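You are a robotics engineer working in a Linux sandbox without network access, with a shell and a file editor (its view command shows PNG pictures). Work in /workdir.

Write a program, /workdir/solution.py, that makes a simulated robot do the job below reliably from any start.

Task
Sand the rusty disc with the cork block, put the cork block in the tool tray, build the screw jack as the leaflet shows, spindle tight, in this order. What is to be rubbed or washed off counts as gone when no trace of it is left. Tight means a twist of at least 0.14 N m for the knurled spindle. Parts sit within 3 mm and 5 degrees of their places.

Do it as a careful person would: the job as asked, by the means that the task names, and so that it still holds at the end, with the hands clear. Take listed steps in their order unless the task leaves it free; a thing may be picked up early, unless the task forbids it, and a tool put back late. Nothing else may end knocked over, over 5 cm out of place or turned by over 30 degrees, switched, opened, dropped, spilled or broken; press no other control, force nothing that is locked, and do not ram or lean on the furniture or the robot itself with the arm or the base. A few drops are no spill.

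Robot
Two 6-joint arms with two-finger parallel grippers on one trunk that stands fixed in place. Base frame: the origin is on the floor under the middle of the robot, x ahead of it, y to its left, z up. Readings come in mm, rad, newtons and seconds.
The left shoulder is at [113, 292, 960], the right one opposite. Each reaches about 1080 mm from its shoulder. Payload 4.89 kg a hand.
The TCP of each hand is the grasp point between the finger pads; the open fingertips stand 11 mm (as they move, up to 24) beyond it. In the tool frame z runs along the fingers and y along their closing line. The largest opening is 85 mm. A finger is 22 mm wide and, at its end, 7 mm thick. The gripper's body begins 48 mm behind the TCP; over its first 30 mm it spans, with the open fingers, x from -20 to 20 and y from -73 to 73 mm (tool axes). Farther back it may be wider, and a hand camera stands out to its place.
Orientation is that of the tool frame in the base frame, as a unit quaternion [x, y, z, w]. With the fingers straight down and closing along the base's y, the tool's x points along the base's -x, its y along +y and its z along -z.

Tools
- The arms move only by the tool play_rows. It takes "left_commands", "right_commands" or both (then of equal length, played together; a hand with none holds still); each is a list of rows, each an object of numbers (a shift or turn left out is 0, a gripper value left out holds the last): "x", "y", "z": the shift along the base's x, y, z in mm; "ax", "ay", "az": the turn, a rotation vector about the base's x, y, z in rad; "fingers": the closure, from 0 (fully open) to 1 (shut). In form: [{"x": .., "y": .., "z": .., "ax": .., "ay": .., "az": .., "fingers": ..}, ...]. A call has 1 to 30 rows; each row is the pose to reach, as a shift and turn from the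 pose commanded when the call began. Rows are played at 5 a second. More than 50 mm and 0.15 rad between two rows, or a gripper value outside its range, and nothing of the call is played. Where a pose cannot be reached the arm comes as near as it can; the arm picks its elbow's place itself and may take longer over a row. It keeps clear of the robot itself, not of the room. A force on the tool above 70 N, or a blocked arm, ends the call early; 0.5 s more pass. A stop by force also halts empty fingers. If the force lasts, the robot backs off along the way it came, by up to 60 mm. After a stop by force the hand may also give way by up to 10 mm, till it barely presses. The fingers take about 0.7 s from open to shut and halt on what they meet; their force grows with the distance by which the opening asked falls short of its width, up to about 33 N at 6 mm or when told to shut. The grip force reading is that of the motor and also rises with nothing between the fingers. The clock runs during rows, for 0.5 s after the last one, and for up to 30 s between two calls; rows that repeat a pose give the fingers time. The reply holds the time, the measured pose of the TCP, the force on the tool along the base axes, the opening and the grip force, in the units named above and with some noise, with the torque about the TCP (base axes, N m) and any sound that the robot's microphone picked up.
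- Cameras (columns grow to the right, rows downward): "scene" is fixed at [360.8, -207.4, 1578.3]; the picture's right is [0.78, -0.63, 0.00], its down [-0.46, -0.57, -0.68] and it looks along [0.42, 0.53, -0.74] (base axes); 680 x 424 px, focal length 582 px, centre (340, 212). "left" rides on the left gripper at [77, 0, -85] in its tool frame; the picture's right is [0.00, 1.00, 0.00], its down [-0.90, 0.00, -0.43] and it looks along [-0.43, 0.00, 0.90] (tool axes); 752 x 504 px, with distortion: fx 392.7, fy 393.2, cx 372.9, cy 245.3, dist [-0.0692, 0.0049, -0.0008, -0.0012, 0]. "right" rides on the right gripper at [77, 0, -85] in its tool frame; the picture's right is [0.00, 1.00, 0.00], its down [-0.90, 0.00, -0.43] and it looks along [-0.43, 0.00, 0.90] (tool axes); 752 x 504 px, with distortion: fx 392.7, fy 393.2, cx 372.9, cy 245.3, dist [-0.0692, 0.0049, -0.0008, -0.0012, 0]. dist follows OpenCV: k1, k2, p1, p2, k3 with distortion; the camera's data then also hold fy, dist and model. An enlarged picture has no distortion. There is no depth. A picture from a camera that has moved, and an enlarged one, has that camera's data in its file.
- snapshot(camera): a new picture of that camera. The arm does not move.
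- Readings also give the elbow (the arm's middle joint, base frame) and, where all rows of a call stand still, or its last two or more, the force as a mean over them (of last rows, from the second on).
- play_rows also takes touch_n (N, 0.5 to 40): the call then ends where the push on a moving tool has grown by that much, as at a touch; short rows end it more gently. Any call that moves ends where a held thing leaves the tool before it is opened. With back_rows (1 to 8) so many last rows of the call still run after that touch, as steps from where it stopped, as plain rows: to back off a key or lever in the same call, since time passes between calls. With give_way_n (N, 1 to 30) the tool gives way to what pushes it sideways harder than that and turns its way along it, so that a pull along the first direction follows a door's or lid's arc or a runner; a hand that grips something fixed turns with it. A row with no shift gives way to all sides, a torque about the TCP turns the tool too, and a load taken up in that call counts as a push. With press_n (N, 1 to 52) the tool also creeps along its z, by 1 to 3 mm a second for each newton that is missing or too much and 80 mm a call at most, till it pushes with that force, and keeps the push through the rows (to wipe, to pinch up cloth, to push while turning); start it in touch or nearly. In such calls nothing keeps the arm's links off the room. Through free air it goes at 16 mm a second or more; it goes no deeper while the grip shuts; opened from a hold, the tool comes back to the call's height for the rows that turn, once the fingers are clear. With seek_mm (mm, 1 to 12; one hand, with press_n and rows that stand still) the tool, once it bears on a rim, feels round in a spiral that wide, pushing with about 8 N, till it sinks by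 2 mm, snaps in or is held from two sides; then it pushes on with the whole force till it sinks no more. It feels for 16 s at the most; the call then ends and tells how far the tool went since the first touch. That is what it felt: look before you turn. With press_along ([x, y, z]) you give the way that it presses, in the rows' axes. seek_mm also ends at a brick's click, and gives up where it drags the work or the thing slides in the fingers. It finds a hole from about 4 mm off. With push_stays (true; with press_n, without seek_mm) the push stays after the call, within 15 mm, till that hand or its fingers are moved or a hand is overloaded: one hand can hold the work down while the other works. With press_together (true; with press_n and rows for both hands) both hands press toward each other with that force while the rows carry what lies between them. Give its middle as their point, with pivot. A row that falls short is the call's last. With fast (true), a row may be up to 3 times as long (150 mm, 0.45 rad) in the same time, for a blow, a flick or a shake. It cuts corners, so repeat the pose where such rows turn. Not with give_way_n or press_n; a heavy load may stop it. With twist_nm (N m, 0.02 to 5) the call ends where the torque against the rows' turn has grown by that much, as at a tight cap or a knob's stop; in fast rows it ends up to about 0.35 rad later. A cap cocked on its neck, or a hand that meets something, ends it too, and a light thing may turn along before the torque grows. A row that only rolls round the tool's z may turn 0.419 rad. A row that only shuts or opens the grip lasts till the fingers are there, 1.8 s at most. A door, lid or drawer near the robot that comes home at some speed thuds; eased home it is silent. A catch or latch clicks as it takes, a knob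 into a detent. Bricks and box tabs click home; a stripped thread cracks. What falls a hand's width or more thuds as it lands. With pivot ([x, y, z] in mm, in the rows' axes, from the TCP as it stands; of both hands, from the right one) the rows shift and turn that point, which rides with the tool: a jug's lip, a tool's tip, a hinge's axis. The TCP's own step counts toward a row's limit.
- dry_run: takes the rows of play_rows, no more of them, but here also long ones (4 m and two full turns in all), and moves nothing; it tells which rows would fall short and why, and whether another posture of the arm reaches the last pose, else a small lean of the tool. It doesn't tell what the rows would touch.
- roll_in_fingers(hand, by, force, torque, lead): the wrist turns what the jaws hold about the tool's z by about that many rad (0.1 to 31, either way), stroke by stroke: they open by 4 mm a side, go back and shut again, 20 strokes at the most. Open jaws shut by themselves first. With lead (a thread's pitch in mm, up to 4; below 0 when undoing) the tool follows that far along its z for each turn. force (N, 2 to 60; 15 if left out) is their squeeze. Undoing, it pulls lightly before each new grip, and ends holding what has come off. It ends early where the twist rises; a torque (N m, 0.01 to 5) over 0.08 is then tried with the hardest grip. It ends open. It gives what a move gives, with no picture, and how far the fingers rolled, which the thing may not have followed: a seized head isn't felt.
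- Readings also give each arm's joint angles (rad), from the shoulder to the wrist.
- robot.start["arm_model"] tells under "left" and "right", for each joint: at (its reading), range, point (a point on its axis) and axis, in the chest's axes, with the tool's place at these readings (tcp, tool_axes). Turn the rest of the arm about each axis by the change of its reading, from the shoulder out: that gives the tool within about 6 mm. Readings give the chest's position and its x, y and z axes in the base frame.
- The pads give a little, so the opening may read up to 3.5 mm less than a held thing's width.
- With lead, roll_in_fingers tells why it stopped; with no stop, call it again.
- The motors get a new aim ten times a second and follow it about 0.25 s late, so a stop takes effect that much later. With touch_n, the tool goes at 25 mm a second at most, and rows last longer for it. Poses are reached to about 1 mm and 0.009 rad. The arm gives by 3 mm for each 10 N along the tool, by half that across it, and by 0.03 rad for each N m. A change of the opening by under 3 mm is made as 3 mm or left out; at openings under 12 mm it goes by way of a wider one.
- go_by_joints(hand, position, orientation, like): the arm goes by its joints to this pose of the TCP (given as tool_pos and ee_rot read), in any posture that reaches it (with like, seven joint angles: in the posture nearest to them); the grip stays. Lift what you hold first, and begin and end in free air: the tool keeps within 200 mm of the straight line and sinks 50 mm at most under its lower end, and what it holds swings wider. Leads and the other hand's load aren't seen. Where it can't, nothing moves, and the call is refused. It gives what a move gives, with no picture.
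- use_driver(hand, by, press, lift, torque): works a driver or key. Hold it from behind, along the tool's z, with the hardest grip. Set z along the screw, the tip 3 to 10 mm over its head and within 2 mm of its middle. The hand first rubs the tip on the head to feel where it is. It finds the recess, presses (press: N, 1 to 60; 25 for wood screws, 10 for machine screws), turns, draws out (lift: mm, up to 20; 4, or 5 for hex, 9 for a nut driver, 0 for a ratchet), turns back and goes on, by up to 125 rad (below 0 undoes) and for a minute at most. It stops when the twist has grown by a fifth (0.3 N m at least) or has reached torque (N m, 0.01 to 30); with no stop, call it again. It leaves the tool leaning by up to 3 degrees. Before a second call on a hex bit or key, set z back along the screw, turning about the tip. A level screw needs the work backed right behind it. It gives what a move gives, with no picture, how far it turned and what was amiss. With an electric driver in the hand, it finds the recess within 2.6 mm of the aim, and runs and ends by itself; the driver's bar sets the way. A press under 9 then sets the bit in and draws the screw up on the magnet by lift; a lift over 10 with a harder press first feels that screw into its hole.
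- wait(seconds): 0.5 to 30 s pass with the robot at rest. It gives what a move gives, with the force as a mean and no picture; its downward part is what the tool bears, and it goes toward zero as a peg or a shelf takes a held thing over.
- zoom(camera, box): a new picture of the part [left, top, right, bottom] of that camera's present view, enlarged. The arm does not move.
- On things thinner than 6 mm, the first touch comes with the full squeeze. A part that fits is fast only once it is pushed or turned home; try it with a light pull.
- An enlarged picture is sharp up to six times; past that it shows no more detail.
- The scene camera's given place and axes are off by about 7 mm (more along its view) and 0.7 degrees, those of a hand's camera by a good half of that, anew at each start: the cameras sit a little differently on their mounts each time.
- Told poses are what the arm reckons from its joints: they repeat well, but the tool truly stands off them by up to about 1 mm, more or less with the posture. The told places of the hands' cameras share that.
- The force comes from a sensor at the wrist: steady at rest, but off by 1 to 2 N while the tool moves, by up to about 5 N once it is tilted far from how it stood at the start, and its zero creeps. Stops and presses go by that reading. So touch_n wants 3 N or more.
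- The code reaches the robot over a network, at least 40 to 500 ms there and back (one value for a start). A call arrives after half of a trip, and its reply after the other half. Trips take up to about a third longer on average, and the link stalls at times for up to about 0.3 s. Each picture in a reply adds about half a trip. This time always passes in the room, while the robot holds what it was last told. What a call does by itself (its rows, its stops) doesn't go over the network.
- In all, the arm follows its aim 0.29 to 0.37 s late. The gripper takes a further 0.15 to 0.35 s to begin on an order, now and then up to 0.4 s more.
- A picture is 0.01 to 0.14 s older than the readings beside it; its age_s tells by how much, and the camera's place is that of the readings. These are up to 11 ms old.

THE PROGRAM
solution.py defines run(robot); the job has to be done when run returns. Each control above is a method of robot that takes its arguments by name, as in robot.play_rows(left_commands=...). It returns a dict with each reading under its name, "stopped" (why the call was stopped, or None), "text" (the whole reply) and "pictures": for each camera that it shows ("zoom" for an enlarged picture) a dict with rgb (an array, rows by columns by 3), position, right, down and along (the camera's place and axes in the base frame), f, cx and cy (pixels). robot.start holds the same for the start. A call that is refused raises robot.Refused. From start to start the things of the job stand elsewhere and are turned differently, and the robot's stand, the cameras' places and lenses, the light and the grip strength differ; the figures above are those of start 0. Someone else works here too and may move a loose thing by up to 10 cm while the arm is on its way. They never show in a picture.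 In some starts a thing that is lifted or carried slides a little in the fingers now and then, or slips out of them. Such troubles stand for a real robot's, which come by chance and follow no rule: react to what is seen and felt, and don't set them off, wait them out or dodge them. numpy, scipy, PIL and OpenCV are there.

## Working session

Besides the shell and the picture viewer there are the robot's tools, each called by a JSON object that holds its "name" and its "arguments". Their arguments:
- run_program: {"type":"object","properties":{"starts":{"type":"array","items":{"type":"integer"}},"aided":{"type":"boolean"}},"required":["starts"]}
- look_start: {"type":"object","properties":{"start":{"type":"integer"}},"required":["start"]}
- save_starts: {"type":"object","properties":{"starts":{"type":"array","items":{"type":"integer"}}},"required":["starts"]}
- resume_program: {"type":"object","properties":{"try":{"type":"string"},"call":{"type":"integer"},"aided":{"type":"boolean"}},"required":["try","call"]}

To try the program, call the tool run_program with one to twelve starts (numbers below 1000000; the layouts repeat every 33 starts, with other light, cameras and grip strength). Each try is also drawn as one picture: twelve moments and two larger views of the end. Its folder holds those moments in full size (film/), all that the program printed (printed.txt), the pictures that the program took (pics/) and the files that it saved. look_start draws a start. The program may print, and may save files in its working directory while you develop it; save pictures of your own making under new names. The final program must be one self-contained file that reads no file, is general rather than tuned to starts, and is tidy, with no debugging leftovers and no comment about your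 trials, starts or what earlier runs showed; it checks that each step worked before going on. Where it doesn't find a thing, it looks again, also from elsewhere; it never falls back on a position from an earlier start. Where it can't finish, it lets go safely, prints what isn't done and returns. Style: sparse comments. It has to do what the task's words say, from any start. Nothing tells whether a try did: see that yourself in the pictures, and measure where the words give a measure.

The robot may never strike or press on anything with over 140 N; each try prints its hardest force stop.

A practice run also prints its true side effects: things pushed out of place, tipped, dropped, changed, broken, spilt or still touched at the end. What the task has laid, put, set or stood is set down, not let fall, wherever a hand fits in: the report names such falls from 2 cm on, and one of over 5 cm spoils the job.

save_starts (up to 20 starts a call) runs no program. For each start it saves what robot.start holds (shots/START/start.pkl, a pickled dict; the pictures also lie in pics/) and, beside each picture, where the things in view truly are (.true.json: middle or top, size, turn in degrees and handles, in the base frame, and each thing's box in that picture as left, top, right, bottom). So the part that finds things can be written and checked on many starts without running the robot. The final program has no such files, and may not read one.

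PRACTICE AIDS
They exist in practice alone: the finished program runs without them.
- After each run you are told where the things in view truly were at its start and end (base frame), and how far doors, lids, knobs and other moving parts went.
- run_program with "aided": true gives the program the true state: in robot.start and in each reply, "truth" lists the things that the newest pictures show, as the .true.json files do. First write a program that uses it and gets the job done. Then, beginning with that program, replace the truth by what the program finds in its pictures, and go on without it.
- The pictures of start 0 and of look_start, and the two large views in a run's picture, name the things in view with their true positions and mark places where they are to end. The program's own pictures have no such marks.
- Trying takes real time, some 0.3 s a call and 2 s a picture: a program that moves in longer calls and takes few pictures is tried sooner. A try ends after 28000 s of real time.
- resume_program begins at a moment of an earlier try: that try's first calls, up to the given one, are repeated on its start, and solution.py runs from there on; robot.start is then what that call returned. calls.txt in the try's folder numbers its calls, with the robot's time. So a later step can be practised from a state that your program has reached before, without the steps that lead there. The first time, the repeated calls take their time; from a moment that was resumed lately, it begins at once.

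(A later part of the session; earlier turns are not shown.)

```bash
cd /workdir; cat runs/036_start6258/printed.txt | tail -30; cut -c1-220 runs/036_start6258/log.txt | tail -120
```

```text
Setback: the fingers did not close on the spindle
Setback: the ring does not sit in its place
The job is done.
[26] find saddle 0.92 [752.45 316.9  753.99] [-0.03  0.01  1.  ]
[26] find ring 0.92 [825.25 415.97 772.85] [0.02 0.01 1.  ]
[26] find spindle 0.46 [816.29 512.48 759.07] [-1.    0.   -0.02]
[30] examine spindle 0.58 [816.49 513.2  758.91] [ 0.2   0.73 -0.15] [-1.    0.   -0.02]
[30] found body [870.  259.6 739.6] holder [855.1 124.7 739.3] disc [854.8 124.8 762.8] rack [814.9 429.1 739.5] tray [777.9  18.6 739.9] block [767.8 142.4 756. ] saddle [752.7 316.8 753.9] ring [825.2 416.  772.9] spin
[30] done find the things
[32] update tray 0.94 [-0.64  0.22  0.  ]
[32] update block 0.98 [-0.14  0.06 -0.  ]
[32] update disc 0.87 [-0.14 -0.18 -0.  ]
[32] pick block cost 0.00 gap 64 z [ 0.  0. -1.] at [767.65 142.5  756.02] [-0. -0.  1.]
[40] inhand block 0.89 [0.05 0.29 0.38] [ 0.22 -0.13  0.44] -1.73
[42] update disc 0.96 [ 0.48 -0.06  0.  ]
[44] inhand block 0.89 [0.01 0.12 0.3 ] [0.14 0.02 0.14] -1.38
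[44] lower block shift [0. 0. 0.] z [ 0. -0. -1.]
[49] touch [0.07 0.51 0.85]
[49] tips 15.55
[50] tips 14.66
[51] tips 14.93
[55] update disc 0.95 [-0.11  1.37 -0.  ]
[55] rust [0.11 0.13 0.16 0.17] [0.43 0.46 0.5  0.51]
[57] inhand block 0.90 [0.06 0.08 0.3 ] [ 0.12 -0.12 -0.22] -1.39
[57] lower block shift [0. 0. 0.] z [-0.  0. -1.]
[62] touch [-0.03 -0.26  0.15]
[62] tips 13.84
[63] tips 13.85
[67] update disc 0.95 [-0.05  0.01 -0.  ]
[67] rust [0.11 0.13 0.16 0.17] [-0.   -0.    0.    0.01]
[67] done sand the disc
[69] inhand block 0.83 [0.21 0.12 0.34] [ 0.41 -0.1  -0.88] -1.53
[69] update tray 0.92 [ 0.33 -0.38 -0.01]
[69] lower block shift [ 0.33 -0.38 -0.01] z [-0.  0. -1.]
[74] touch [-0.06 -0.2  -0.54]
[80] examine block 0.94 [778.06  18.02 759.58] [ 0.49 -0.2   0.26] [ 0.01 -0.01  1.  ]
[80] stowed? [ 0.44 -0.48  3.72] [40.65 24.83  0.28]
[80] done put the block in the tray
[82] update ring 0.93 [-0.04  0.13  0.  ]
[82] update spindle 0.64 [-0.05 -0.31 -0.  ]
[82] pick spindle cost 0 gap 56 z [ 0.04 -0.01 -1.  ] at [816.44 512.89 758.91] [-0.98  0.18 -0.04]
[89] 
[89] PRINT Setback: the fingers did not close on the spindle
[92] find spindle 0.60 [888.41 504.72 757.97] [-1.    0.   -0.04]
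[96] examine spindle 0.64 [888.3  505.32 758.89] [-0.11  0.61  0.92] [-1.    0.   -0.02]
[98] update ring 0.94 [-0.34  0.46  0.  ]
[98] update spindle 0.69 [-0.34 -0.11 -0.  ]
[98] pick spindle cost 0 gap 56 z [ 0.03 -0.   -1.  ] at [887.96 505.22 758.89] [-1.    0.06 -0.03]
[106] inhand spindle 0.68 [0.05 0.16 0.2 ] [ 0.01 -0.21 -0.25] -0.89
[108] inhand spindle 0.68 [0.12 0.12 0.12] [-0.17 -0.01  0.55] -0.54
[108] lower spindle shift [0. 0. 0.] z [ 0.  0. -1.]
[113] touch [ 0.6   0.6  -0.51]
[119] examine spindle 0.56 [826.8  554.21 758.08] [-8.74 -0.85 -1.02] [-1.   -0.   -0.02]
[121] update spindle 0.69 [-0.6   0.54  0.  ]
[121] pick spindle cost 0.04 gap 56 z [ 0.    0.73 -0.68] at [826.2  554.75 758.08] [-0.   -1.   -0.03]
[129] inhand spindle 0.69 [0.23 0.13 0.43] [ 0.53 -0.15 -0.93] -1.92
[132] inhand spindle 0.74 [0.7  0.27 0.41] [ 1.56 -0.09 -2.76] -1.81
[132] update body 0.86 [ 0.   -0.23  0.  ]
[132] lower spindle shift [ 0.   -0.25  0.  ] z [-0.18 -0.68 -0.71]
[137] touch [-0.38 -0.71  0.83]
[143] examine spindle 0.73 [870.5  259.87 836.69] [ 0.95  1.24 -3.48] [ 0.03 -0.    1.  ]
[149] roll None 18.33 [ -0.36   0.98 -10.54]
[150] roll the twist at the wrist rose to the torque asked for 6.68 [ -0.26   0.78 -13.94]
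[155] examine spindle 0.82 [870.18 259.77 823.32] [ 0.22  0.45 -1.55] [0.01 0.   1.  ]
[155] seated? spindle [ 0.14  0.45 -0.28] 0.00
[155] done screw the spindle in tight
[157] update ring 0.95 [ 0.03  0.23 -0.  ]
[157] pick ring cost 0.00 gap 48 z [-0. -0. -1.] at [824.84 416.79 772.86] [0. 0. 1.]
[165] inhand ring 0.89 [0.08 0.17 0.4 ] [ 0.09 -0.23 -0.38] -1.84
[167] inhand ring 0.87 [0.23 0.28 0.32] [ 0.89  0.26 -0.62] -1.47
[167] update body 0.68 [-0.09  0.37 -0.  ]
[167] lower ring shift [-0.09  0.37 -0.  ] z [-0.  0. -1.]
[172] touch [ 0.22 -0.    0.21]
[178] examine ring 0.91 [870.42 259.32 838.94] [ 0.34 -0.4   1.58] [ 0.08 -0.03  1.  ]
[178] seated? ring [ 0.54 -0.37  1.79] 5.14
[178] 
[178] PRINT Setback: the ring does not sit in its place
[178] seated? ring [ 0.54 -0.37  1.79] 5.14
[180] update tray 0.96 [ 0.71 -0.02  0.  ]
[180] update block 0.92 [ 0.41 -0.1  -0.  ]
[180] update ring 0.87 [-0.72  0.37 -0.  ]
[180] update disc 0.91 [-0.12 -0.03  0.  ]
[180] pick ring cost 0.00 gap 48 z [-0. -0. -1.] at [869.7  259.68 838.94] [0. 0. 1.]
[188] inhand ring 0.84 [0.   0.26 0.32] [0.31 0.18 0.23] -1.46
[190] inhand ring 0.82 [0.08 0.32 0.26] [ 0.22 -0.02  0.58] -1.17
[190] update body 0.75 [-0.02 -0.08  0.  ]
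[190] lower ring shift [-0.02 -0.08  0.  ] z [ 0.  0. -1.]
[195] touch [-0.25  0.32  1.69]
[201] examine ring 0.88 [870.56 259.36 837.47] [ 1.   -0.44 -1.36] [0.1  0.06 0.99]
[201] seated? ring [ 0.56 -0.38  0.32] 0.00
[201] done put the ring on the spindle
[203] update saddle 0.93 [-0.18  0.03 -0.  ]
[203] pick saddle cost 0.00 gap 74 z [-0.  0. -1.] at [752.49 316.81 753.87] [ 0. -0.  1.]
[211] inhand saddle 0.81 [0.4  0.28 0.11] [-0.74 -0.2   1.71] 0.51
[213] inhand saddle 0.77 [0.22 0.08 0.34] [-0.67  0.09  0.74] -1.58
[213] update body 0.65 [ 0.04 -0.21  0.  ]
[213] lower saddle shift [ 0.04 -0.21  0.  ] z [ 0.  0. -1.]
[218] touch [-0.04  0.18  0.61]
[224] examine saddle 0.87 [869.99 259.41 856.34] [ 0.18 -0.24 -0.92] [-0.01  0.    1.  ]
[224] seated? saddle [ 0.19  0.19 -0.29] 0.00
[224] done put the saddle on the spindle
[226] update tray 0.93 [0.17 0.6  0.  ]
[226] update block 0.80 [-1.18 -0.07  0.  ]
[226] update disc 0.88 [ 0.11  0.66 -0.  ]
[226] pick disc cost 0.00 gap 66 z [ 0.  0. -1.] at [854.93 126.58 762.77] [-0. -0.  1.]
[234] inhand disc 0.66 [0.2  0.18 0.5 ] [-0.66  0.23  0.63] -2.26
[236] inhand disc 0.69 [0.19 0.31 0.41] [-0.9   0.02  0.41] -1.87
[236] update saddle 0.82 [0.05 0.06 0.  ]
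[236] lower disc shift [0.05 0.06 0.  ] z [ 0.  0. -1.]
[241] touch [-0.28  0.15  0.21]
[247] examine disc 0.97 [869.81 259.36 869.93] [ 0.   -0.37 -2.94] [0.02 0.05 1.  ]
[247] face [ 0. -0.  1.]
[247] seated? disc [-0.43 -0.03  0.16] 0.00
[247] done lay the disc in the saddle
[251] examine tray 0.98 [775.    18.28 739.49] [-3.43 -0.78 -0.37] [ 0. -0.  1.]
[255] examine block 0.95 [777.7   17.98 759.2 ] [ 0.42  0.08 -0.38] [ 0.01 -0.01  1.  ]
[259] examine disc 0.97 [869.8  259.76 870.48] [-0.11  0.3   0.46] [ 0.03 -0.03  1.  ]
[259] face [ 0. -0.  1.]
[259] stowed? [ 2.67 -0.56  3.88] [42.87 24.9   0.12]
[259] seated? disc [-0.47  0.1   0.3 ] 0.00
[259] done check the result
[261] PRINT The job is done.
[261] cpu 69.33
```

```bash
cd /workdir; cat runs/036_start7259/printed.txt | tail -30; cut -c1-220 runs/036_start7259/log.txt | grep -n -i -B3 -A14 "get around"
```

```text
Setback: the fingers do not get around the ring
The job is done.
61-[126] update ring 0.94 [0.47 0.32 0.  ]
62-[126] pick ring cost 0.00 gap 48 z [ 0. -0. -1.] at [805.41 420.67 771.42] [-0.  0.  1.]
63-[128] 
64:[128] PRINT Setback: the fingers do not get around the ring
65-[131] find ring 0.95 [835.42 426.62 773.06] [-0.03  0.02  1.  ]
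66-[135] examine ring 0.95 [835.2  426.78 771.48] [-0.22  0.17 -1.58] [0.01 0.02 1.  ]
67-[137] update ring 0.96 [ 0.2  -0.02  0.  ]
68-[137] pick ring cost 0.00 gap 48 z [-0. -0. -1.] at [835.41 426.74 771.52] [0. 0. 1.]
69-[145] inhand ring 0.83 [0.26 0.32 0.34] [ 0.42 -0.44 -1.1 ] -1.58
70-[147] inhand ring 0.83 [0.06 0.2  0.41] [-0.06 -0.2  -0.35] -1.87
71-[147] update body 0.72 [-0.62 -0.58  0.  ]
72-[147] lower ring shift [-0.62 -0.58  0.  ] z [-0.  0. -1.]
73-[152] touch [-0.    0.18 -0.35]
74-[158] examine ring 0.86 [870.61 259.76 836.28] [ 0.44 -0.22  0.56] [ 0.04 -0.05  1.  ]
75-[158] seated? ring [ 0.33 -0.17  0.38] 0.00
76-[158] done put the ring on the spindle
77-[160] update saddle 0.94 [0.18 0.12 0.  ]
78-[160] pick saddle cost 0.00 gap 74 z [-0. -0. -1.] at [723.65 311.44 752.3 ] [0. 0. 1.]
```

```bash
cd /workdir; cat dev/final.sh; dev/final.sh; sed -n 1,620p solution.py
```

```text
#!/bin/bash
cd /workdir; cat dev/src/*.py | grep -v '^\s*LOG(' > solution.py
python3 - <<'P'
import ast,re,collections
s=open('/workdir/solution.py').read(); t=ast.parse(s)
for i,l in enumerate(s.split('\n'),1):
    if len(l)>120: print('long',i,len(l),l.strip())
w=collections.Counter(re.findall(r'\w+',s))
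names={n.name for n in ast.walk(t) if isinstance(n,(ast.FunctionDef,ast.ClassDef))}|{n.id for n in ast.walk(t) if isinstance(n,ast.Name)}|{n.attr for n in ast.walk(t) if isinstance(n,ast.Attribute) and isinstance(n.ctx,ast.Store)}|{a.name for n in ast.walk(t) if isinstance(n,ast.ImportFrom) for a in n.names}
print('once',[n for n in names if w[n]==1])
for f in ast.walk(t):
    if isinstance(f,ast.FunctionDef):
        st={n.id for n in ast.walk(f) if isinstance(n,ast.Name) and isinstance(n.ctx,ast.Store)}|{a.arg for a in f.args.args}
        ld={n.id for n in ast.walk(f) if isinstance(n,ast.Name) and isinstance(n.ctx,ast.Load)}
        if st-ld-{'_','self'}: print('unused',f.name,st-ld-{'_','self'})
exec(compile(s,'s','exec'),{}); print(len(s.split('\n')),'lines; LOG' ,s.count('LOG'))
P
once ['property', 'super', 'enumerate', 'bool', 'dict', 'getattr']
1656 lines; LOG 0
"""Sands the disc, puts the cork block in the tray and builds the screw jack. Units are mm, rad and N."""

from contextlib import suppress
from functools import cached_property, lru_cache
from itertools import combinations, islice, product

import cv2
import numpy as np
from scipy.optimize import least_squares
from scipy.spatial.transform import Rotation

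UP = np.array([0.0, 0.0, 1.0])
DOWN = np.diag([-1.0, 1.0, -1.0])


def first(items):
    return items[0]


def unit(v):
    return v / np.linalg.norm(v, axis=-1, keepdims=True)


def turn(vector):
    return Rotation.from_rotvec(np.array(vector, float)).as_matrix()


def turn_z(angle):
    return turn(UP * angle)


def turn_between(a, b):
    return Rotation.from_matrix(b @ a.T).as_rotvec()


def heading(v):
    return np.arctan2(v[1], v[0])


def level(angle):
    return np.array([np.cos(angle), np.sin(angle), 0.0])


def wrap(angle):
    return (angle + np.pi) % (2 * np.pi) - np.pi


class Kinematics:
    """Closed-form kinematics of one arm, for the posture in which it starts."""

    def __init__(self, model, chest):
        points = np.array(model["point"])[[0, 1, 3, 4, 5, 6]] + chest
        across = np.array(model["axis"][1])
        self.base = points[0]
        self.offset = (points[4] - points[0]) @ across
        self.side = np.sign(self.offset)
        flat = points - np.outer(points @ across, across)
        _, self.upper, self.fore, _, _ = np.linalg.norm(np.diff(flat, axis=0), axis=1)
        wrist_axis = np.array(model["axis"][5])
        self.wrist = abs((points[5] - points[4]) @ wrist_axis)
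        self.tool = np.linalg.norm(np.cross(model["tcp"] + chest - points[4], wrist_axis))
        self.limits = np.array(model["range"])[[0, 1, 3, 4, 5, 6]]
        self.limits[4] = 0.3, 2.54  # bent farther, the hand meets the forearm

    def joints(self, position, axes, spare=0.0):
        """Joint angles for a tool pose, or None where it is out of reach."""
        along = axes[:, 2]
        centre = position - self.tool * along - self.base
        radius = np.hypot(*centre[:2])
        if radius < 250:
            return None
        swing = heading(centre) - np.arcsin(self.offset / radius)
        ahead, across = level(swing), level(swing + np.pi / 2)
        link = unit(np.cross(along, across))
        out, up = (centre - self.wrist * link) @ ahead, (centre - self.wrist * link)[2]
        bend = (out ** 2 + up ** 2 - self.upper ** 2 - self.fore ** 2) / (2 * self.upper * self.fore)
        if abs(bend) > 1:
            return None
        elbow = np.arccos(bend)
        shoulder = np.arctan2(out, up) - np.arctan2(self.fore * np.sin(elbow), self.upper + self.fore * bend)
        pitch = shoulder + elbow + wrap(np.pi / 2 - np.arctan2(link @ ahead, link[2]))
        roll = np.arctan2(link @ axes[:, 1], -link @ axes[:, 0])
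        q = np.array([self.side * swing, shoulder, elbow, pitch,
                      np.arccos(self.side * across @ along), self.side * roll])
        inside = (q >= self.limits[:, 0] + spare) & (q <= self.limits[:, 1] - spare)
        return q if inside.all() else None

    def chain(self, q):
        """Elbow, forearm end, the two wrist centres, and the tool's position and axes."""
        swing = self.side * q[0]
        ahead, across = level(swing), level(swing + np.pi / 2)
        upper, fore, link = (np.sin(a) * ahead + np.cos(a) * UP
                             for a in (q[1], q[1] + q[2], q[1] + q[2] - q[3] + np.pi / 2))
        elbow = self.base + self.upper * upper
        forearm_end = elbow + self.fore * fore
        inner = forearm_end + self.offset * across
        outer = inner + self.wrist * link
        along = self.side * np.cos(q[4]) * across + np.sin(q[4]) * np.cross(across, link)
        x = turn(along * self.side * q[5]) @ -link
        return (elbow, forearm_end, inner, outer, outer + self.tool * along,
                np.column_stack([x, np.cross(along, x), along]))

    def pose(self, q):
        return self.chain(q)[4:]


def circle(radius, z, x=0.0, y=0.0):
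    angles = np.linspace(0, 2 * np.pi, int(np.clip(2.4 * radius, 10, 56)), endpoint=False)
    cos, sin = np.cos(angles), np.sin(angles)
    return np.column_stack([x + radius * cos, y + radius * sin, z + 0 * cos, -sin, cos, 0 * cos])


def segment(a, b, pitch=4.0):
    a, b = np.array(a, float), np.array(b, float)
    count = max(2, int(np.linalg.norm(b - a) / pitch))
    points = np.linspace(a, b, 2 * count + 1)[1::2]
    return np.hstack([points, np.tile(unit(b - a), (count, 1))])


def rectangle(half_x, half_y, z, corner=2.0):
    x, y = half_x - corner, half_y - corner
    return np.vstack([[*segment([-x, s * half_y, z], [x, s * half_y, z]),
                       *segment([s * half_x, -y, z], [s * half_x, y, z])] for s in (-1, 1)])


def corners(half_x, half_y):
    return [(a * half_x, b * half_y) for a in (-1, 1) for b in (-1, 1)]


def spots(radii, z):
    return np.vstack([circle(radius, z)[:, :3] for radius in radii])


def lattice(half_x, half_y, pitch):
    x, y = np.meshgrid(np.arange(-half_x, half_x + 0.1, pitch), np.arange(-half_y, half_y + 0.1, pitch))
    return np.column_stack([x.ravel(), y.ravel(), 0 * x.ravel()])


def patch(half_x, half_y, z):
    return np.array([[x, y, z] for x in np.linspace(-half_x, half_x, 7) for y in np.linspace(-half_y, half_y, 5)])


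class Shape:
    """A thing's solids, the edges that show in pictures and sample points of its colour, in its own frame.

    Boxes are (x, y, z0, z1, half_x, half_y) and drums (x, y, z0, z1, radius); flanks are the drums
    (z0, z1, radius) about the z axis whose outlines show. Faces are (colour, points) that count where
    they are seen; twin is a turn that leaves the outline much the same.
    """

    def __init__(self, boxes=(), drums=(), edges=(), flanks=(), colour=None, skin=None, faces=(), twin=None):
        solids = [(*box, 0.0) for box in boxes] + [(*drum[:4], 0.0, 0.0, drum[4]) for drum in drums]
        x, y, z0, z1, half_x, half_y, self.radii = np.array(solids, float).T
        self.centres = np.column_stack([x, y, (z0 + z1) / 2])
        self.halves = np.column_stack([half_x, half_y, (z1 - z0) / 2])
        self.extent = np.max(np.linalg.norm(abs(self.centres) + self.halves, axis=1) + self.radii)
        self.edges = np.vstack([np.zeros((0, 6)), *edges])
        self.flanks, self.colour, self.skin, self.faces, self.twin = flanks, colour, skin, faces, twin

    def distance(self, points):
        d = abs(points[:, None] - self.centres) - self.halves
        flat = np.hypot(np.maximum(d[..., 0], 0), np.maximum(d[..., 1], 0))
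        flat += np.minimum(np.maximum(d[..., 0], d[..., 1]), 0) - self.radii
        outside = np.hypot(np.maximum(flat, 0), np.maximum(d[..., 2], 0))
        return (outside + np.minimum(np.maximum(flat, d[..., 2]), 0)).min(axis=1)

    def halo(self, axes):
        """Offsets to level points just beside the shape when it is turned to these axes."""
        points = lattice(self.extent + 8, self.extent + 8, self.extent / 12) + UP * (self.skin @ axes[2]).mean()
        gaps = np.min([self.distance((points + UP * z) @ axes) for z in (-20, -10, 0, 10)], axis=0)
        points = points[(gaps > 4) & (gaps < 10)]
        return points[::len(points) // 30 + 1]

    def outline(self, eye):
        lines = [self.edges]
        for z0, z1, radius in self.flanks:
            spread = np.arccos(min(radius / max(np.hypot(*eye[:2]), 1e-6), 1.0))
            if spread > 0.5:
                for foot in (radius * level(heading(eye) + s * spread) for s in (-1, 1)):
                    lines.append(segment(foot + z0 * UP, foot + z1 * UP, 2.0))
        return np.vstack(lines)


# The fixtures and the tray have their origin at table level; the spindle's z runs from thread to pin.
SHAPES = {
    "body": Shape(
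        boxes=[(0, 0, 0, 5, 55, 55)],
        drums=[(0, 0, 5, 14, 40), (0, 0, 14, 18, 34), (0, 0, 18, 32, 28), (0, 0, 32, 47, 25), (0, 0, 47, 61, 22),
               (0, 0, 61, 76, 23), *[(x, y, 5, 10, 5.5) for x, y in corners(45, 45)]],
        edges=[circle(23, 76), circle(10.2, 75.6), circle(40, 14.2), circle(40, 6), rectangle(54.8, 54.8, 5.4),
               *[circle(5.3, 10, x, y) for x, y in corners(45, 45)]],
        colour="red", skin=np.vstack([spots([14, 20], 76), spots([37], 16)])),
    "holder": Shape(
        boxes=[(0, 0, 0, 5, 45, 45)],
        drums=[(0, 0, 5, 20, 22), *[(x, y, 5, 24, 4.3) for x, y in corners(20.3, 20.3)],
               *[(x, y, 5, 10, 5.5) for x, y in corners(35, 35)]],
        edges=[rectangle(45, 45, 5.4), circle(24.7, 26.8), *[circle(5.3, 10, x, y) for x, y in corners(35, 35)]],
        colour="wood", skin=spots([8, 20], 27)),
    "rack": Shape(
        boxes=[(0, 0, 0, 28, 80, 30), (0, 0, 0, 3, 15, 51)],
        drums=[(-40, 0, 28, 39, 5), (0, 42, 3, 6, 4.5), (0, -42, 3, 6, 4.5)],
        edges=[rectangle(80, 30, 27.6), rectangle(80, 30, 0.5), circle(11.6, 28, 55), circle(5.1, 38.7, -40)],
        colour="wood", skin=patch(74, 25, 28), twin=turn_z(np.pi)),
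    "tray": Shape(
        boxes=[(0, 0, 0, 4, 62.5, 47.5), *[(s * 61, 0, 0, 14, 1.5, 47.5) for s in (-1, 1)],
               *[(0, s * 46, 0, 14, 62.5, 1.5) for s in (-1, 1)]],
        edges=[rectangle(62.4, 47.4, 13.6, 12), rectangle(59.8, 44.8, 13.6, 12)],
        colour="yellow", skin=patch(54, 39, 5)),
    "block": Shape(
        boxes=[(0, 0, -16, 16, 40, 24)],
        edges=[rectangle(39.6, 23.4, 14.6, 3), rectangle(39.8, 23.9, -15.5, 3),
               *[segment([x, y, -12], [x, y, 12]) for x, y in corners(39.3, 23.3)]],
        colour="brown", skin=np.vstack([patch(35, 19, 11)[::2], patch(35, 19, -11)[1::2]]),
        faces=[("wood", patch(35, 19, 16)), ("brick", patch(35, 19, -16))], twin=turn([np.pi, 0, 0])),
    "disc": Shape(
        drums=[(0, 0, -3.5, 3.5, 25)], edges=[circle(24.7, 3.3), circle(24.7, -3.1)],
        colour="metal", skin=spots([6, 13, 21], 0)),
    "ring": Shape(
        drums=[(0, 0, -5.5, 5.5, 16)], flanks=[(-4.5, 4.5, 16)],
        edges=[circle(15.8, 4.8), circle(15.8, -4.8), circle(6.7, 5), circle(6.7, -5)],
        colour="yellow", skin=spots([10.5, 13], 0)),
    "saddle": Shape(
        drums=[(0, 0, 3.5, 14, 29), (0, 0, -14, 3.5, 14)], flanks=[(4, 13, 29), (-14, 3, 14)],
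        edges=[circle(29, 13.6), circle(25.9, 13.6), circle(29, 4), circle(14, -14)],
        colour="red", skin=spots([8, 17, 26], 14)),
    "spindle": Shape(
        drums=[(0, 0, -8, 8, 20), (0, 0, -31, -8, 10), (0, 0, 8, 36, 6)],
        flanks=[(-8, 8, 19.8), (-30, -9, 9.8), (9, 34, 6)],
        edges=[circle(19.8, -8), circle(19.8, 8), circle(9.5, -30.8), circle(4.8, 36)],
        colour="steel", skin=np.vstack([spots([15], -4)[::4], spots([15], 4)[2::4], spots([6], -16)[::3],
                                        spots([6], -26)[::3], np.outer(range(12, 34, 3), UP)])),
}

# Room to leave free around the job, in a frame at the foot of the jack with x toward the leaflet:
# the table, the wall, the furniture beyond the table's right end and the bench to the left.
ROOM = Shape(boxes=[(0, 0, -200, 0, 2000, 2000), (780, 0, 0, 2000, 500, 2000),
                    (200, -865, 0, 230, 390, 500), (200, -895, 0, 200, 440, 500), (300, -950, 0, 700, 280, 480),
                    (-700, 820, 0, 90, 490, 500), (-390, 450, 0, 190, 130, 200)])

# The leaflet leans back from its lower edge; its x runs up the sheet.
LEAFLET = Shape(boxes=[(153, 0, -200, 5, 158, 220)])
LEAFLET_AXES = turn([0, 0.53 - np.pi / 2, 0])


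class Thing:
    def __init__(self, name, position, axes, shape=None):
        self.name, self.position, self.axes = name, np.array(position, float), axes
        self.shape = shape or SHAPES[name]

    def at(self, position=None, axes=None):
        return Thing(self.name, self.position if position is None else position,
                     self.axes if axes is None else axes, self.shape)

    def place(self, points):
        return self.position + np.asarray(points, float) @ self.axes.T

    def local(self, points):
        return (points - self.position) @ self.axes

    def distance(self, points):
        return self.shape.distance(self.local(points))

    @property
    def axis(self):
        return self.axes[:, 2]


def fingertip(gap):
    """How far the fingertips stand beyond the TCP."""
    return np.sqrt(57 ** 2 - (gap / 2 - 6.3) ** 2) - 33


@lru_cache
def hand_spheres(gap):
    """The hand as spheres (x, y, z, radius) in the tool frame."""
    tip, half = fingertip(gap), gap / 2
    finger = [(x, half + y, tip - 0.5, 0.5) for x in (-10, 0, 10) for y in (0.5, 6.5)]
    finger += [(x, half + 3.5, tip - z, 3.5) for x in (-7.5, 0, 7.5) for z in np.arange(4, 38, 6)]
    finger += [(x, half + 9, tip - z, 4) for x in (-4, 4) for z in np.arange(10, 42, 6)]
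    for x in (-1, 1):
        finger += [(8 * x, half + y, tip - z, 9) for y, z in ((8, 47), (17, 50), (26, 53))]
        finger += list(np.linspace((12 * x, half + 6, tip - 48, 9), (12 * x, 13, -80, 9), 5))
        finger += list(np.linspace((7 * x, half + 26, tip - 53, 10), (7 * x, 61, -82, 10), 5))
    finger += [(0, 10, -70, 22), (0, 22, -85, 23), (-40, 8, -98, 20), (-40, 8, -110, 20)]
    rest = [(31 * np.cos(a), 31 * np.sin(a), -106, 11) for a in np.arange(0, 6.2, 0.52)]
    rest += [(81, 0, -101, 25), (55, 0, -114, 12), (0, 0, -135, 44), (0, 0, -170, 48), (0, 0, -205, 50)]
    return np.vstack([finger, np.array(finger) * [1, -1, 1, 1], rest])


def clearance(spheres, things):
    least = np.inf
    for thing in things:
        near = spheres[np.linalg.norm(spheres[:, :3] - thing.position, axis=1)
                       < thing.shape.extent + spheres[:, 3] + 30]
        if len(near):
            least = min(least, (thing.distance(near[:, :3]) - near[:, 3]).min())
    return min(least, 30.0)


CAMERA = np.array([77.0, 0.0, -85.0])
< truncated lines 320-366 >
...position), *turn_between(self.axes, axes)]
            rows.append(dict(zip(("x", "y", "z", "ax", "ay", "az"), map(float, values))))
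            if gap is not None:
                rows[-1]["fingers"] = float(np.clip(1 - gap / OPEN, 0, 1))
        reply = self.note(self.robot.play_rows(**{self.hand + "_commands": rows}, **options))
        return reply["stopped"] or ("the arm cannot reach there" if "out of reach" in reply["text"] else None)

    def line(self, position, axes=None, step=10.0, rest=0, touch_n=20):
        """A short, slow move that ends at a touch; gives why it was stopped, if it was."""
        axes = self.axes if axes is None else axes
        shift, rotation = position - self.position, turn_between(self.axes, axes)
        count = min(int(max(np.linalg.norm(shift) / step, np.linalg.norm(rotation) / 0.1)) + 1, 30 - rest)
        parts = np.r_[np.arange(1, count + 1) / count, np.ones(rest)]
        return self.play([(self.position + t * shift, turn(t * rotation) @ self.axes) for t in parts], touch_n=touch_n)

    def settle(self, position, axes):
        for _ in range(3):
            if np.linalg.norm(position - self.position) < 0.2 and np.linalg.norm(turn_between(self.axes, axes)) < 0.003:
                break
            self.line(position, axes, rest=1)

    def grip(self, gap):
        self.play([(self.position, self.axes)] * 4, gap)

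    def viewpoint(self, target, distance, spin, slant, row, things, load=None, drawback=None):
        """Joint angles from which the camera looks at a target, about as far turned and slanted as asked."""
        outward, options, best = heading(target - self.kinematics.base), [], (np.inf, None)
        for yaw, lean, off_row in product(np.radians(range(-165, 166, 30)), np.radians(range(-15, 46, 15)), (0, 0.1)):
            axes = tool_axes(outward + yaw, lean, outward)
            sight = axes @ CAMERA_AXES @ [0, np.sin(row - off_row), np.cos(row - off_row)]
            eye = target - distance * sight
            q = self.kinematics.joints(eye - axes @ CAMERA, axes, 0.1)
            if q is not None:
                cost = abs(np.arccos(-sight[2]) - slant) + off_row + 0.05 * abs(q - self.q).max()
                options.append((cost + (0 if spin is None else abs(yaw - spin)), q, eye))
        for cost, q, eye in sorted(options, key=first):
            if cost >= best[0]:
                break
            if clearance(self.spheres(q, self.gap, load), things) > 20:
                best = min(best, (cost + (drawback(eye) if drawback else 0), q), key=first)
        return best[1]

    def follow(self, path, gap=None, step=42):
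        """Goes along a finely sampled path of joint angles."""
        fine = [self.kinematics.pose(q) for q in path]
        poses, last = [], (self.position, self.axes)
        for pose, ahead in zip(fine, fine[1:]):
            if np.linalg.norm(ahead[0] - last[0]) > step or np.linalg.norm(turn_between(last[1], ahead[1])) > 0.135:
                poses.append(pose)
                last = pose
        poses += [fine[-1]] * 2
        for part in np.array_split(np.arange(len(poses)), (len(poses) - 1) // 22 + 1):
            stopped = self.play([poses[i] for i in part], gap)
            if stopped:
                return stopped

    def spheres(self, q, gap, load=None):
        """The arm as spheres in the base frame; load is a held thing, placed in the tool frame."""
        elbow, forearm_end, inner, outer, position, axes = self.kinematics.chain(q)
        hand = hand_spheres(round(gap))
        if load is not None:
            hand = np.vstack([hand, np.pad(load.place(load.shape.edges[:, :3]), ((0, 0), (0, 1)))])
        links = [(*elbow, 75)]
        for a, b, count in ((elbow, forearm_end, 10), (forearm_end, inner, 4), (inner, outer, 4), (outer, position, 1)):
            links += [(*point, 50) for point in np.linspace(a + 20 * unit(a - b), b, count)]
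        return np.vstack([np.column_stack([position + hand[:, :3] @ axes.T, hand[:, 3]]), links])

    def route(self, goal, things, gap, load=None):
        """The lowest arc of joint angles to the goal that keeps clear of things, or None."""
        ends = [clearance(self.spheres(q, gap, load), things) for q in (self.q, goal)]
        for (slope, margin), rise in product(((0.125, 14), (0.02, 14), (0.02, 6)), (0.0, 0.04, 0.08, 0.13, 0.2, 0.3)):
            lift = np.array([0, -rise, 0, -rise, 0, 0])
            marks = np.array([self.q, self.q + lift, goal + lift, goal])
            lengths = abs(np.diff(marks, axis=0)) @ [900, 900, 600, 340, 240, 100] + 1e-6
            along = np.r_[0, np.cumsum(lengths)]
            stations = np.linspace(0, along[-1], int(along[-1] / 3) + 2)
            path = np.column_stack([np.interp(stations, along, joint) for joint in marks.T])
            wanted = np.minimum(np.minimum(ends[0] + slope * stations, ends[1] + slope * stations[::-1]) - 1, margin)
            if all(clearance(self.spheres(q, gap, load), things) >= need for q, need in zip(path[::4], wanted[::4])):
                return path
        return None


# Colour classes as ranges of log(red / green) and log(green / blue).
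COLOURS = {"red": ((0.5, 9), (-0.3, 0.4)), "yellow": ((0.0, 0.45), (0.56, 9)), "wood": ((0.12, 0.5), (0.13, 0.56)),
           "brick": ((0.38, 0.7), (0.03, 0.28)), "brown": ((0.12, 0.7), (0.1, 0.56)),
           "steel": ((-0.16, 0.2), (-0.16, 0.2)), "metal": ((-0.16, 0.5), (-0.16, 0.56))}
BENCH_COLOUR = (-0.085, -0.065)


def sample(image, pixels):
    flat = np.resize(pixels.astype(np.float32), (pixels.size // 2048 + 1, 1024, 2))
    values = cv2.remap(image, flat, None, cv2.INTER_LINEAR).reshape(-1, *image.shape[2:])
    return values[:pixels.size // 2].reshape(*pixels.shape[:-1], *image.shape[2:])


def coloured(tones, colour):
    chroma, (low, high) = -np.diff(tones), np.transpose(COLOURS[colour])
    mask = ((low < chroma) & (chroma < high)).all(axis=-1)
    if colour == "yellow":  # brass that glares is overexposed and pale
        mask |= (tones[..., 1] > np.log(250)) & (chroma[..., 1] > 0.1)
    return mask.astype(np.float32)


def vivid(tones):
    return tones + 3 * (tones - tones.mean(axis=-1, keepdims=True))


def in_sight(points, eye, things):
    seen, rays = np.ones(len(points), bool), unit(eye - points)
    steps = np.r_[np.arange(1.2, 10, 1.1), np.arange(11, 40, 2.5), np.arange(41, 150, 5)]
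    for thing in things:
        near = seen & (np.linalg.norm(np.cross(thing.position - points, rays), axis=1) < thing.shape.extent)
        probes = points[near, None] + rays[near, None] * steps[:, None]
        seen[near] = thing.distance(probes.reshape(-1, 3)).reshape(-1, len(steps)).min(axis=1) > -0.45
    return seen


class View:
    """A picture with its camera. With a gap it is a hand camera's, and the fingers are masked."""

    def __init__(self, picture, gap=None, mount=np.zeros(6), cast=0.0):
        self.gap, self.rgb = gap, np.asarray(picture["rgb"], np.uint8)
        self.tone = np.log(cv2.GaussianBlur(self.rgb.astype(np.float32), (0, 0), 0.8) + 15) - cast
        self.focal = np.array([picture["f"], picture.get("fy", picture["f"])])
        self.centre = np.array([picture["cx"], picture["cy"]])
        self.lens = np.array(picture.get("dist", np.zeros(5)), float)
        frame = np.transpose([picture[key] for key in ("right", "down", "along")])
        self.told = np.array(picture["position"]), Rotation.from_matrix(frame).as_matrix()
        self.set_mount(mount)

    def mounted(self, mount):
        eye, frame = self.told
        return eye + frame @ mount[:3], frame @ turn(mount[3:] / 500)

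    def set_mount(self, mount):
        self.eye, self.frame = self.mounted(mount)
        self.free = np.pad(np.ones(np.subtract(self.rgb.shape[:2], 8), np.float32), 4)
        if self.gap is not None:
            spheres = hand_spheres(round(self.gap))
            spheres = spheres[spheres[:, 2] > -56]
            points = ((spheres[:, :3] - CAMERA) @ CAMERA_AXES - mount[:3]) @ turn(mount[3:] / 500)
            for pixel, radius in zip(self.pixels(points), (spheres[:, 3] + 1.5) * self.focal[0] / points[:, 2]):
                cv2.circle(self.free, pixel.astype(int).tolist(), int(radius), 0, -1)

    def hide(self, thing):
        hull = cv2.convexHull(self.project(thing.place(thing.shape.edges[:, :3])).astype(np.int32))
        cv2.fillConvexPoly(self.free, hull, 0)
        cv2.polylines(self.free, [hull], True, 0, 30)

    def pixels(self, points):
        flat = np.clip(points[..., :2] / np.maximum(points[..., 2:], 1), -1.6, 1.6)
        square = (flat ** 2).sum(axis=-1, keepdims=True)
        k1, k2, p1, p2, k3 = self.lens
        scale = 1 + square * (k1 + square * (k2 + square * k3)) + 2 * flat @ [[p2], [p1]]
        return (flat * scale + square * [p2, p1]) * self.focal + self.centre

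    def project(self, points):
        return self.pixels((points - self.eye) @ self.frame)

    def bearings(self, pixels):
        flat = cv2.undistortPoints(((pixels - self.centre) / self.focal)[:, None], np.eye(3), self.lens)[:, 0]
        return unit(np.column_stack([flat, np.ones(len(flat))]))

    def sees(self, points, things=()):
        seen = sample(self.free, self.project(points)) > 0.9
        seen[seen] = in_sight(points[seen], self.eye, things)
        return seen

    def support(self, points, tangents, rough=False):
        """How well the picture's edges run along these short lines, from -1 to 1."""
        pixels = self.project(points)
        x, y = np.moveaxis(self.project(points + 0.3 * tangents) - pixels, -1, 0)
        grain = sample(self.rough_grain if rough else self.grain, pixels)
        return (grain[..., 0] * (x * x - y * y) + grain[..., 1] * 2 * x * y) / (x * x + y * y + 1e-9)

    def edge_offsets(self, pixels, normals, reach):
        """The signed distances to the likeliest edge along each normal, and their weights."""
        offsets = np.arange(-round(reach) - 1, round(reach) + 1.1, 0.5)
        profile = vivid(np.exp(0.6 * sample(self.tone, pixels[:, None] + offsets[:, None] * normals[:, None])))
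        slope = np.linalg.norm(profile[:, 2:] - profile[:, :-2], axis=2)
        before, middle, after = slope[:, :-2], slope[:, 1:-1], slope[:, 2:]
        peaks = (middle >= before) & (middle > after)
        merit = peaks * middle / (middle + 1.0) / (1 + (offsets[2:-2] / reach) ** 2 * 2)
        best = np.arange(len(pixels)), merit.argmax(axis=1)
        fine = 0.25 * (before - after)[best] / np.minimum((before + after - 2 * middle)[best], -1e-6)
        weights = (merit[best] > 0) * middle[best] ** 2 / (middle[best] ** 2 + 0.5 ** 2)
        return offsets[2:-2][best[1]] + np.clip(fine, -0.25, 0.25), weights

    @cached_property
    def grain(self):
        """The direction of the edges as a doubled angle, scaled by how clear they are."""
        dx, dy = (cv2.Sobel(vivid(self.tone), cv2.CV_32F, *order, scale=1 / 8) for order in ((1, 0), (0, 1)))
        xx, yy, xy = (cv2.GaussianBlur(p.mean(axis=2), (0, 0), 1.0) for p in (dx * dx, dy * dy, dx * dy))
        return np.dstack([yy - xx, -2 * xy]) * (self.free / (xx + yy + 0.02 ** 2))[..., None]

    @cached_property
    def rough_grain(self):
        return cv2.GaussianBlur(self.grain, (0, 0), 1.6)

    def warmth(self, blur):
        return cv2.GaussianBlur(self.tone[..., 0] - self.tone[..., 2], (0, 0), blur)

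    def salience(self, colour, size):
        """Where a colour shows; grey metal shows as a patch under this size that is warmer than the table."""
        mask = coloured(self.tone, colour)
        if colour not in ("steel", "metal"):
            return mask
        excess = cv2.morphologyEx(self.warmth(1.0), cv2.MORPH_TOPHAT, np.ones((size, size), np.uint8))
        return mask * np.clip((excess - 0.03) / 0.15, 0, 1)

    @cached_property
    def features(self):
        grey = cv2.cvtColor(self.rgb, cv2.COLOR_RGB2GRAY)
        mask = cv2.erode(self.free, np.ones((15, 15))).astype(np.uint8)
        points, descriptors = cv2.SIFT_create(1500, contrastThreshold=0.015).detectAndCompute(grey, mask)
        return self.bearings(np.array([p.pt for p in points]) - 0.25), descriptors


def colour_cast(views, middle):
    """The tones by which the views are off, going by the bench top, which is the bluest surface around a point."""
    points = middle + spots(range(80, 181, 10), 0)
    tones = np.vstack([sample(view.tone, view.project(points[view.sees(points)])) for view in views])
    chroma = -np.diff(tones)
    bench = chroma[chroma.sum(axis=1) < np.percentile(chroma.sum(axis=1), 40)]
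    red, green = np.clip(np.median(bench, axis=0) - BENCH_COLOUR, -0.25, 0.25)
    return np.float32([red, 0, -green])


def calibrate(views):
    """The hand camera's true seat on its mount, from features that several views share."""
    matches = []
    for (i, one), (j, other) in combinations(enumerate(views), 2):
        for best, second in cv2.BFMatcher().knnMatch(one.features[1], other.features[1], k=2):
            if best.distance < 0.75 * second.distance:
                matches.append((i, j, *one.features[0][best.queryIdx], *other.features[0][best.trainIdx]))
    matches = np.array(matches)

    def misses(mount, rows):
        eyes, frames = map(np.array, zip(*[view.mounted(mount) for view in views]))
        i, j = rows[:, :2].astype(int).T
        a, b = np.einsum("nij,nj->ni", frames[i], rows[:, 2:5]), np.einsum("nij,nj->ni", frames[j], rows[:, 5:])
        between, normal = eyes[j] - eyes[i], np.cross(a, b)
        sine = np.linalg.norm(normal, axis=1) + 1e-9
        depths = np.array([(np.cross(between, ray) * normal).sum(axis=1) for ray in (a, b)]) / sine ** 2
        error = (between * normal).sum(axis=1) / sine / (np.hypot(*depths) + 1e-9) * views[0].focal[0]
        return error, (depths.min(axis=0) > 100) & (depths.max(axis=0) < 1500) & (sine > 0.08)

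    mount = np.zeros(6)
    for limit in (25, 8, 3, 1.5):
        error, sound = misses(mount, matches)
        good = matches[sound & (abs(error) < limit)]
        mount = least_squares(lambda m: np.r_[misses(m, good)[0], m / 10], mount, loss="cauchy", f_scale=limit / 4).x
    return mount


def visible_outline(view, thing, others):
    lines = thing.shape.outline(thing.local(view.eye))
    points, tangents = thing.place(lines[:, :3]), lines[:, 3:] @ thing.axes.T
    seen = view.sees(points, [thing, *others])
    return points[seen], tangents[seen]


def fit(thing, views, others=(), spread=(5, 5, 2, 0.1, 0.1, 0.3), frame=np.eye(3), reach=4.0):
    """Moves a thing's outline onto the edges in the views.

    Spread tells how far off it may be, as shifts and turns along the axes of frame.
    """
    guess, change, stiffness = thing, np.zeros(6), np.diag(np.array(spread, float) ** -2)
    for share in (1, 1, 1, 0.7, 0.5, 0.35, 0.25, 0.2, 0.15):
        normal_matrix, pull = stiffness.copy(), -stiffness @ change
        for view in views:
            points, tangents = visible_outline(view, thing, others)
            if len(points) < 6:
```

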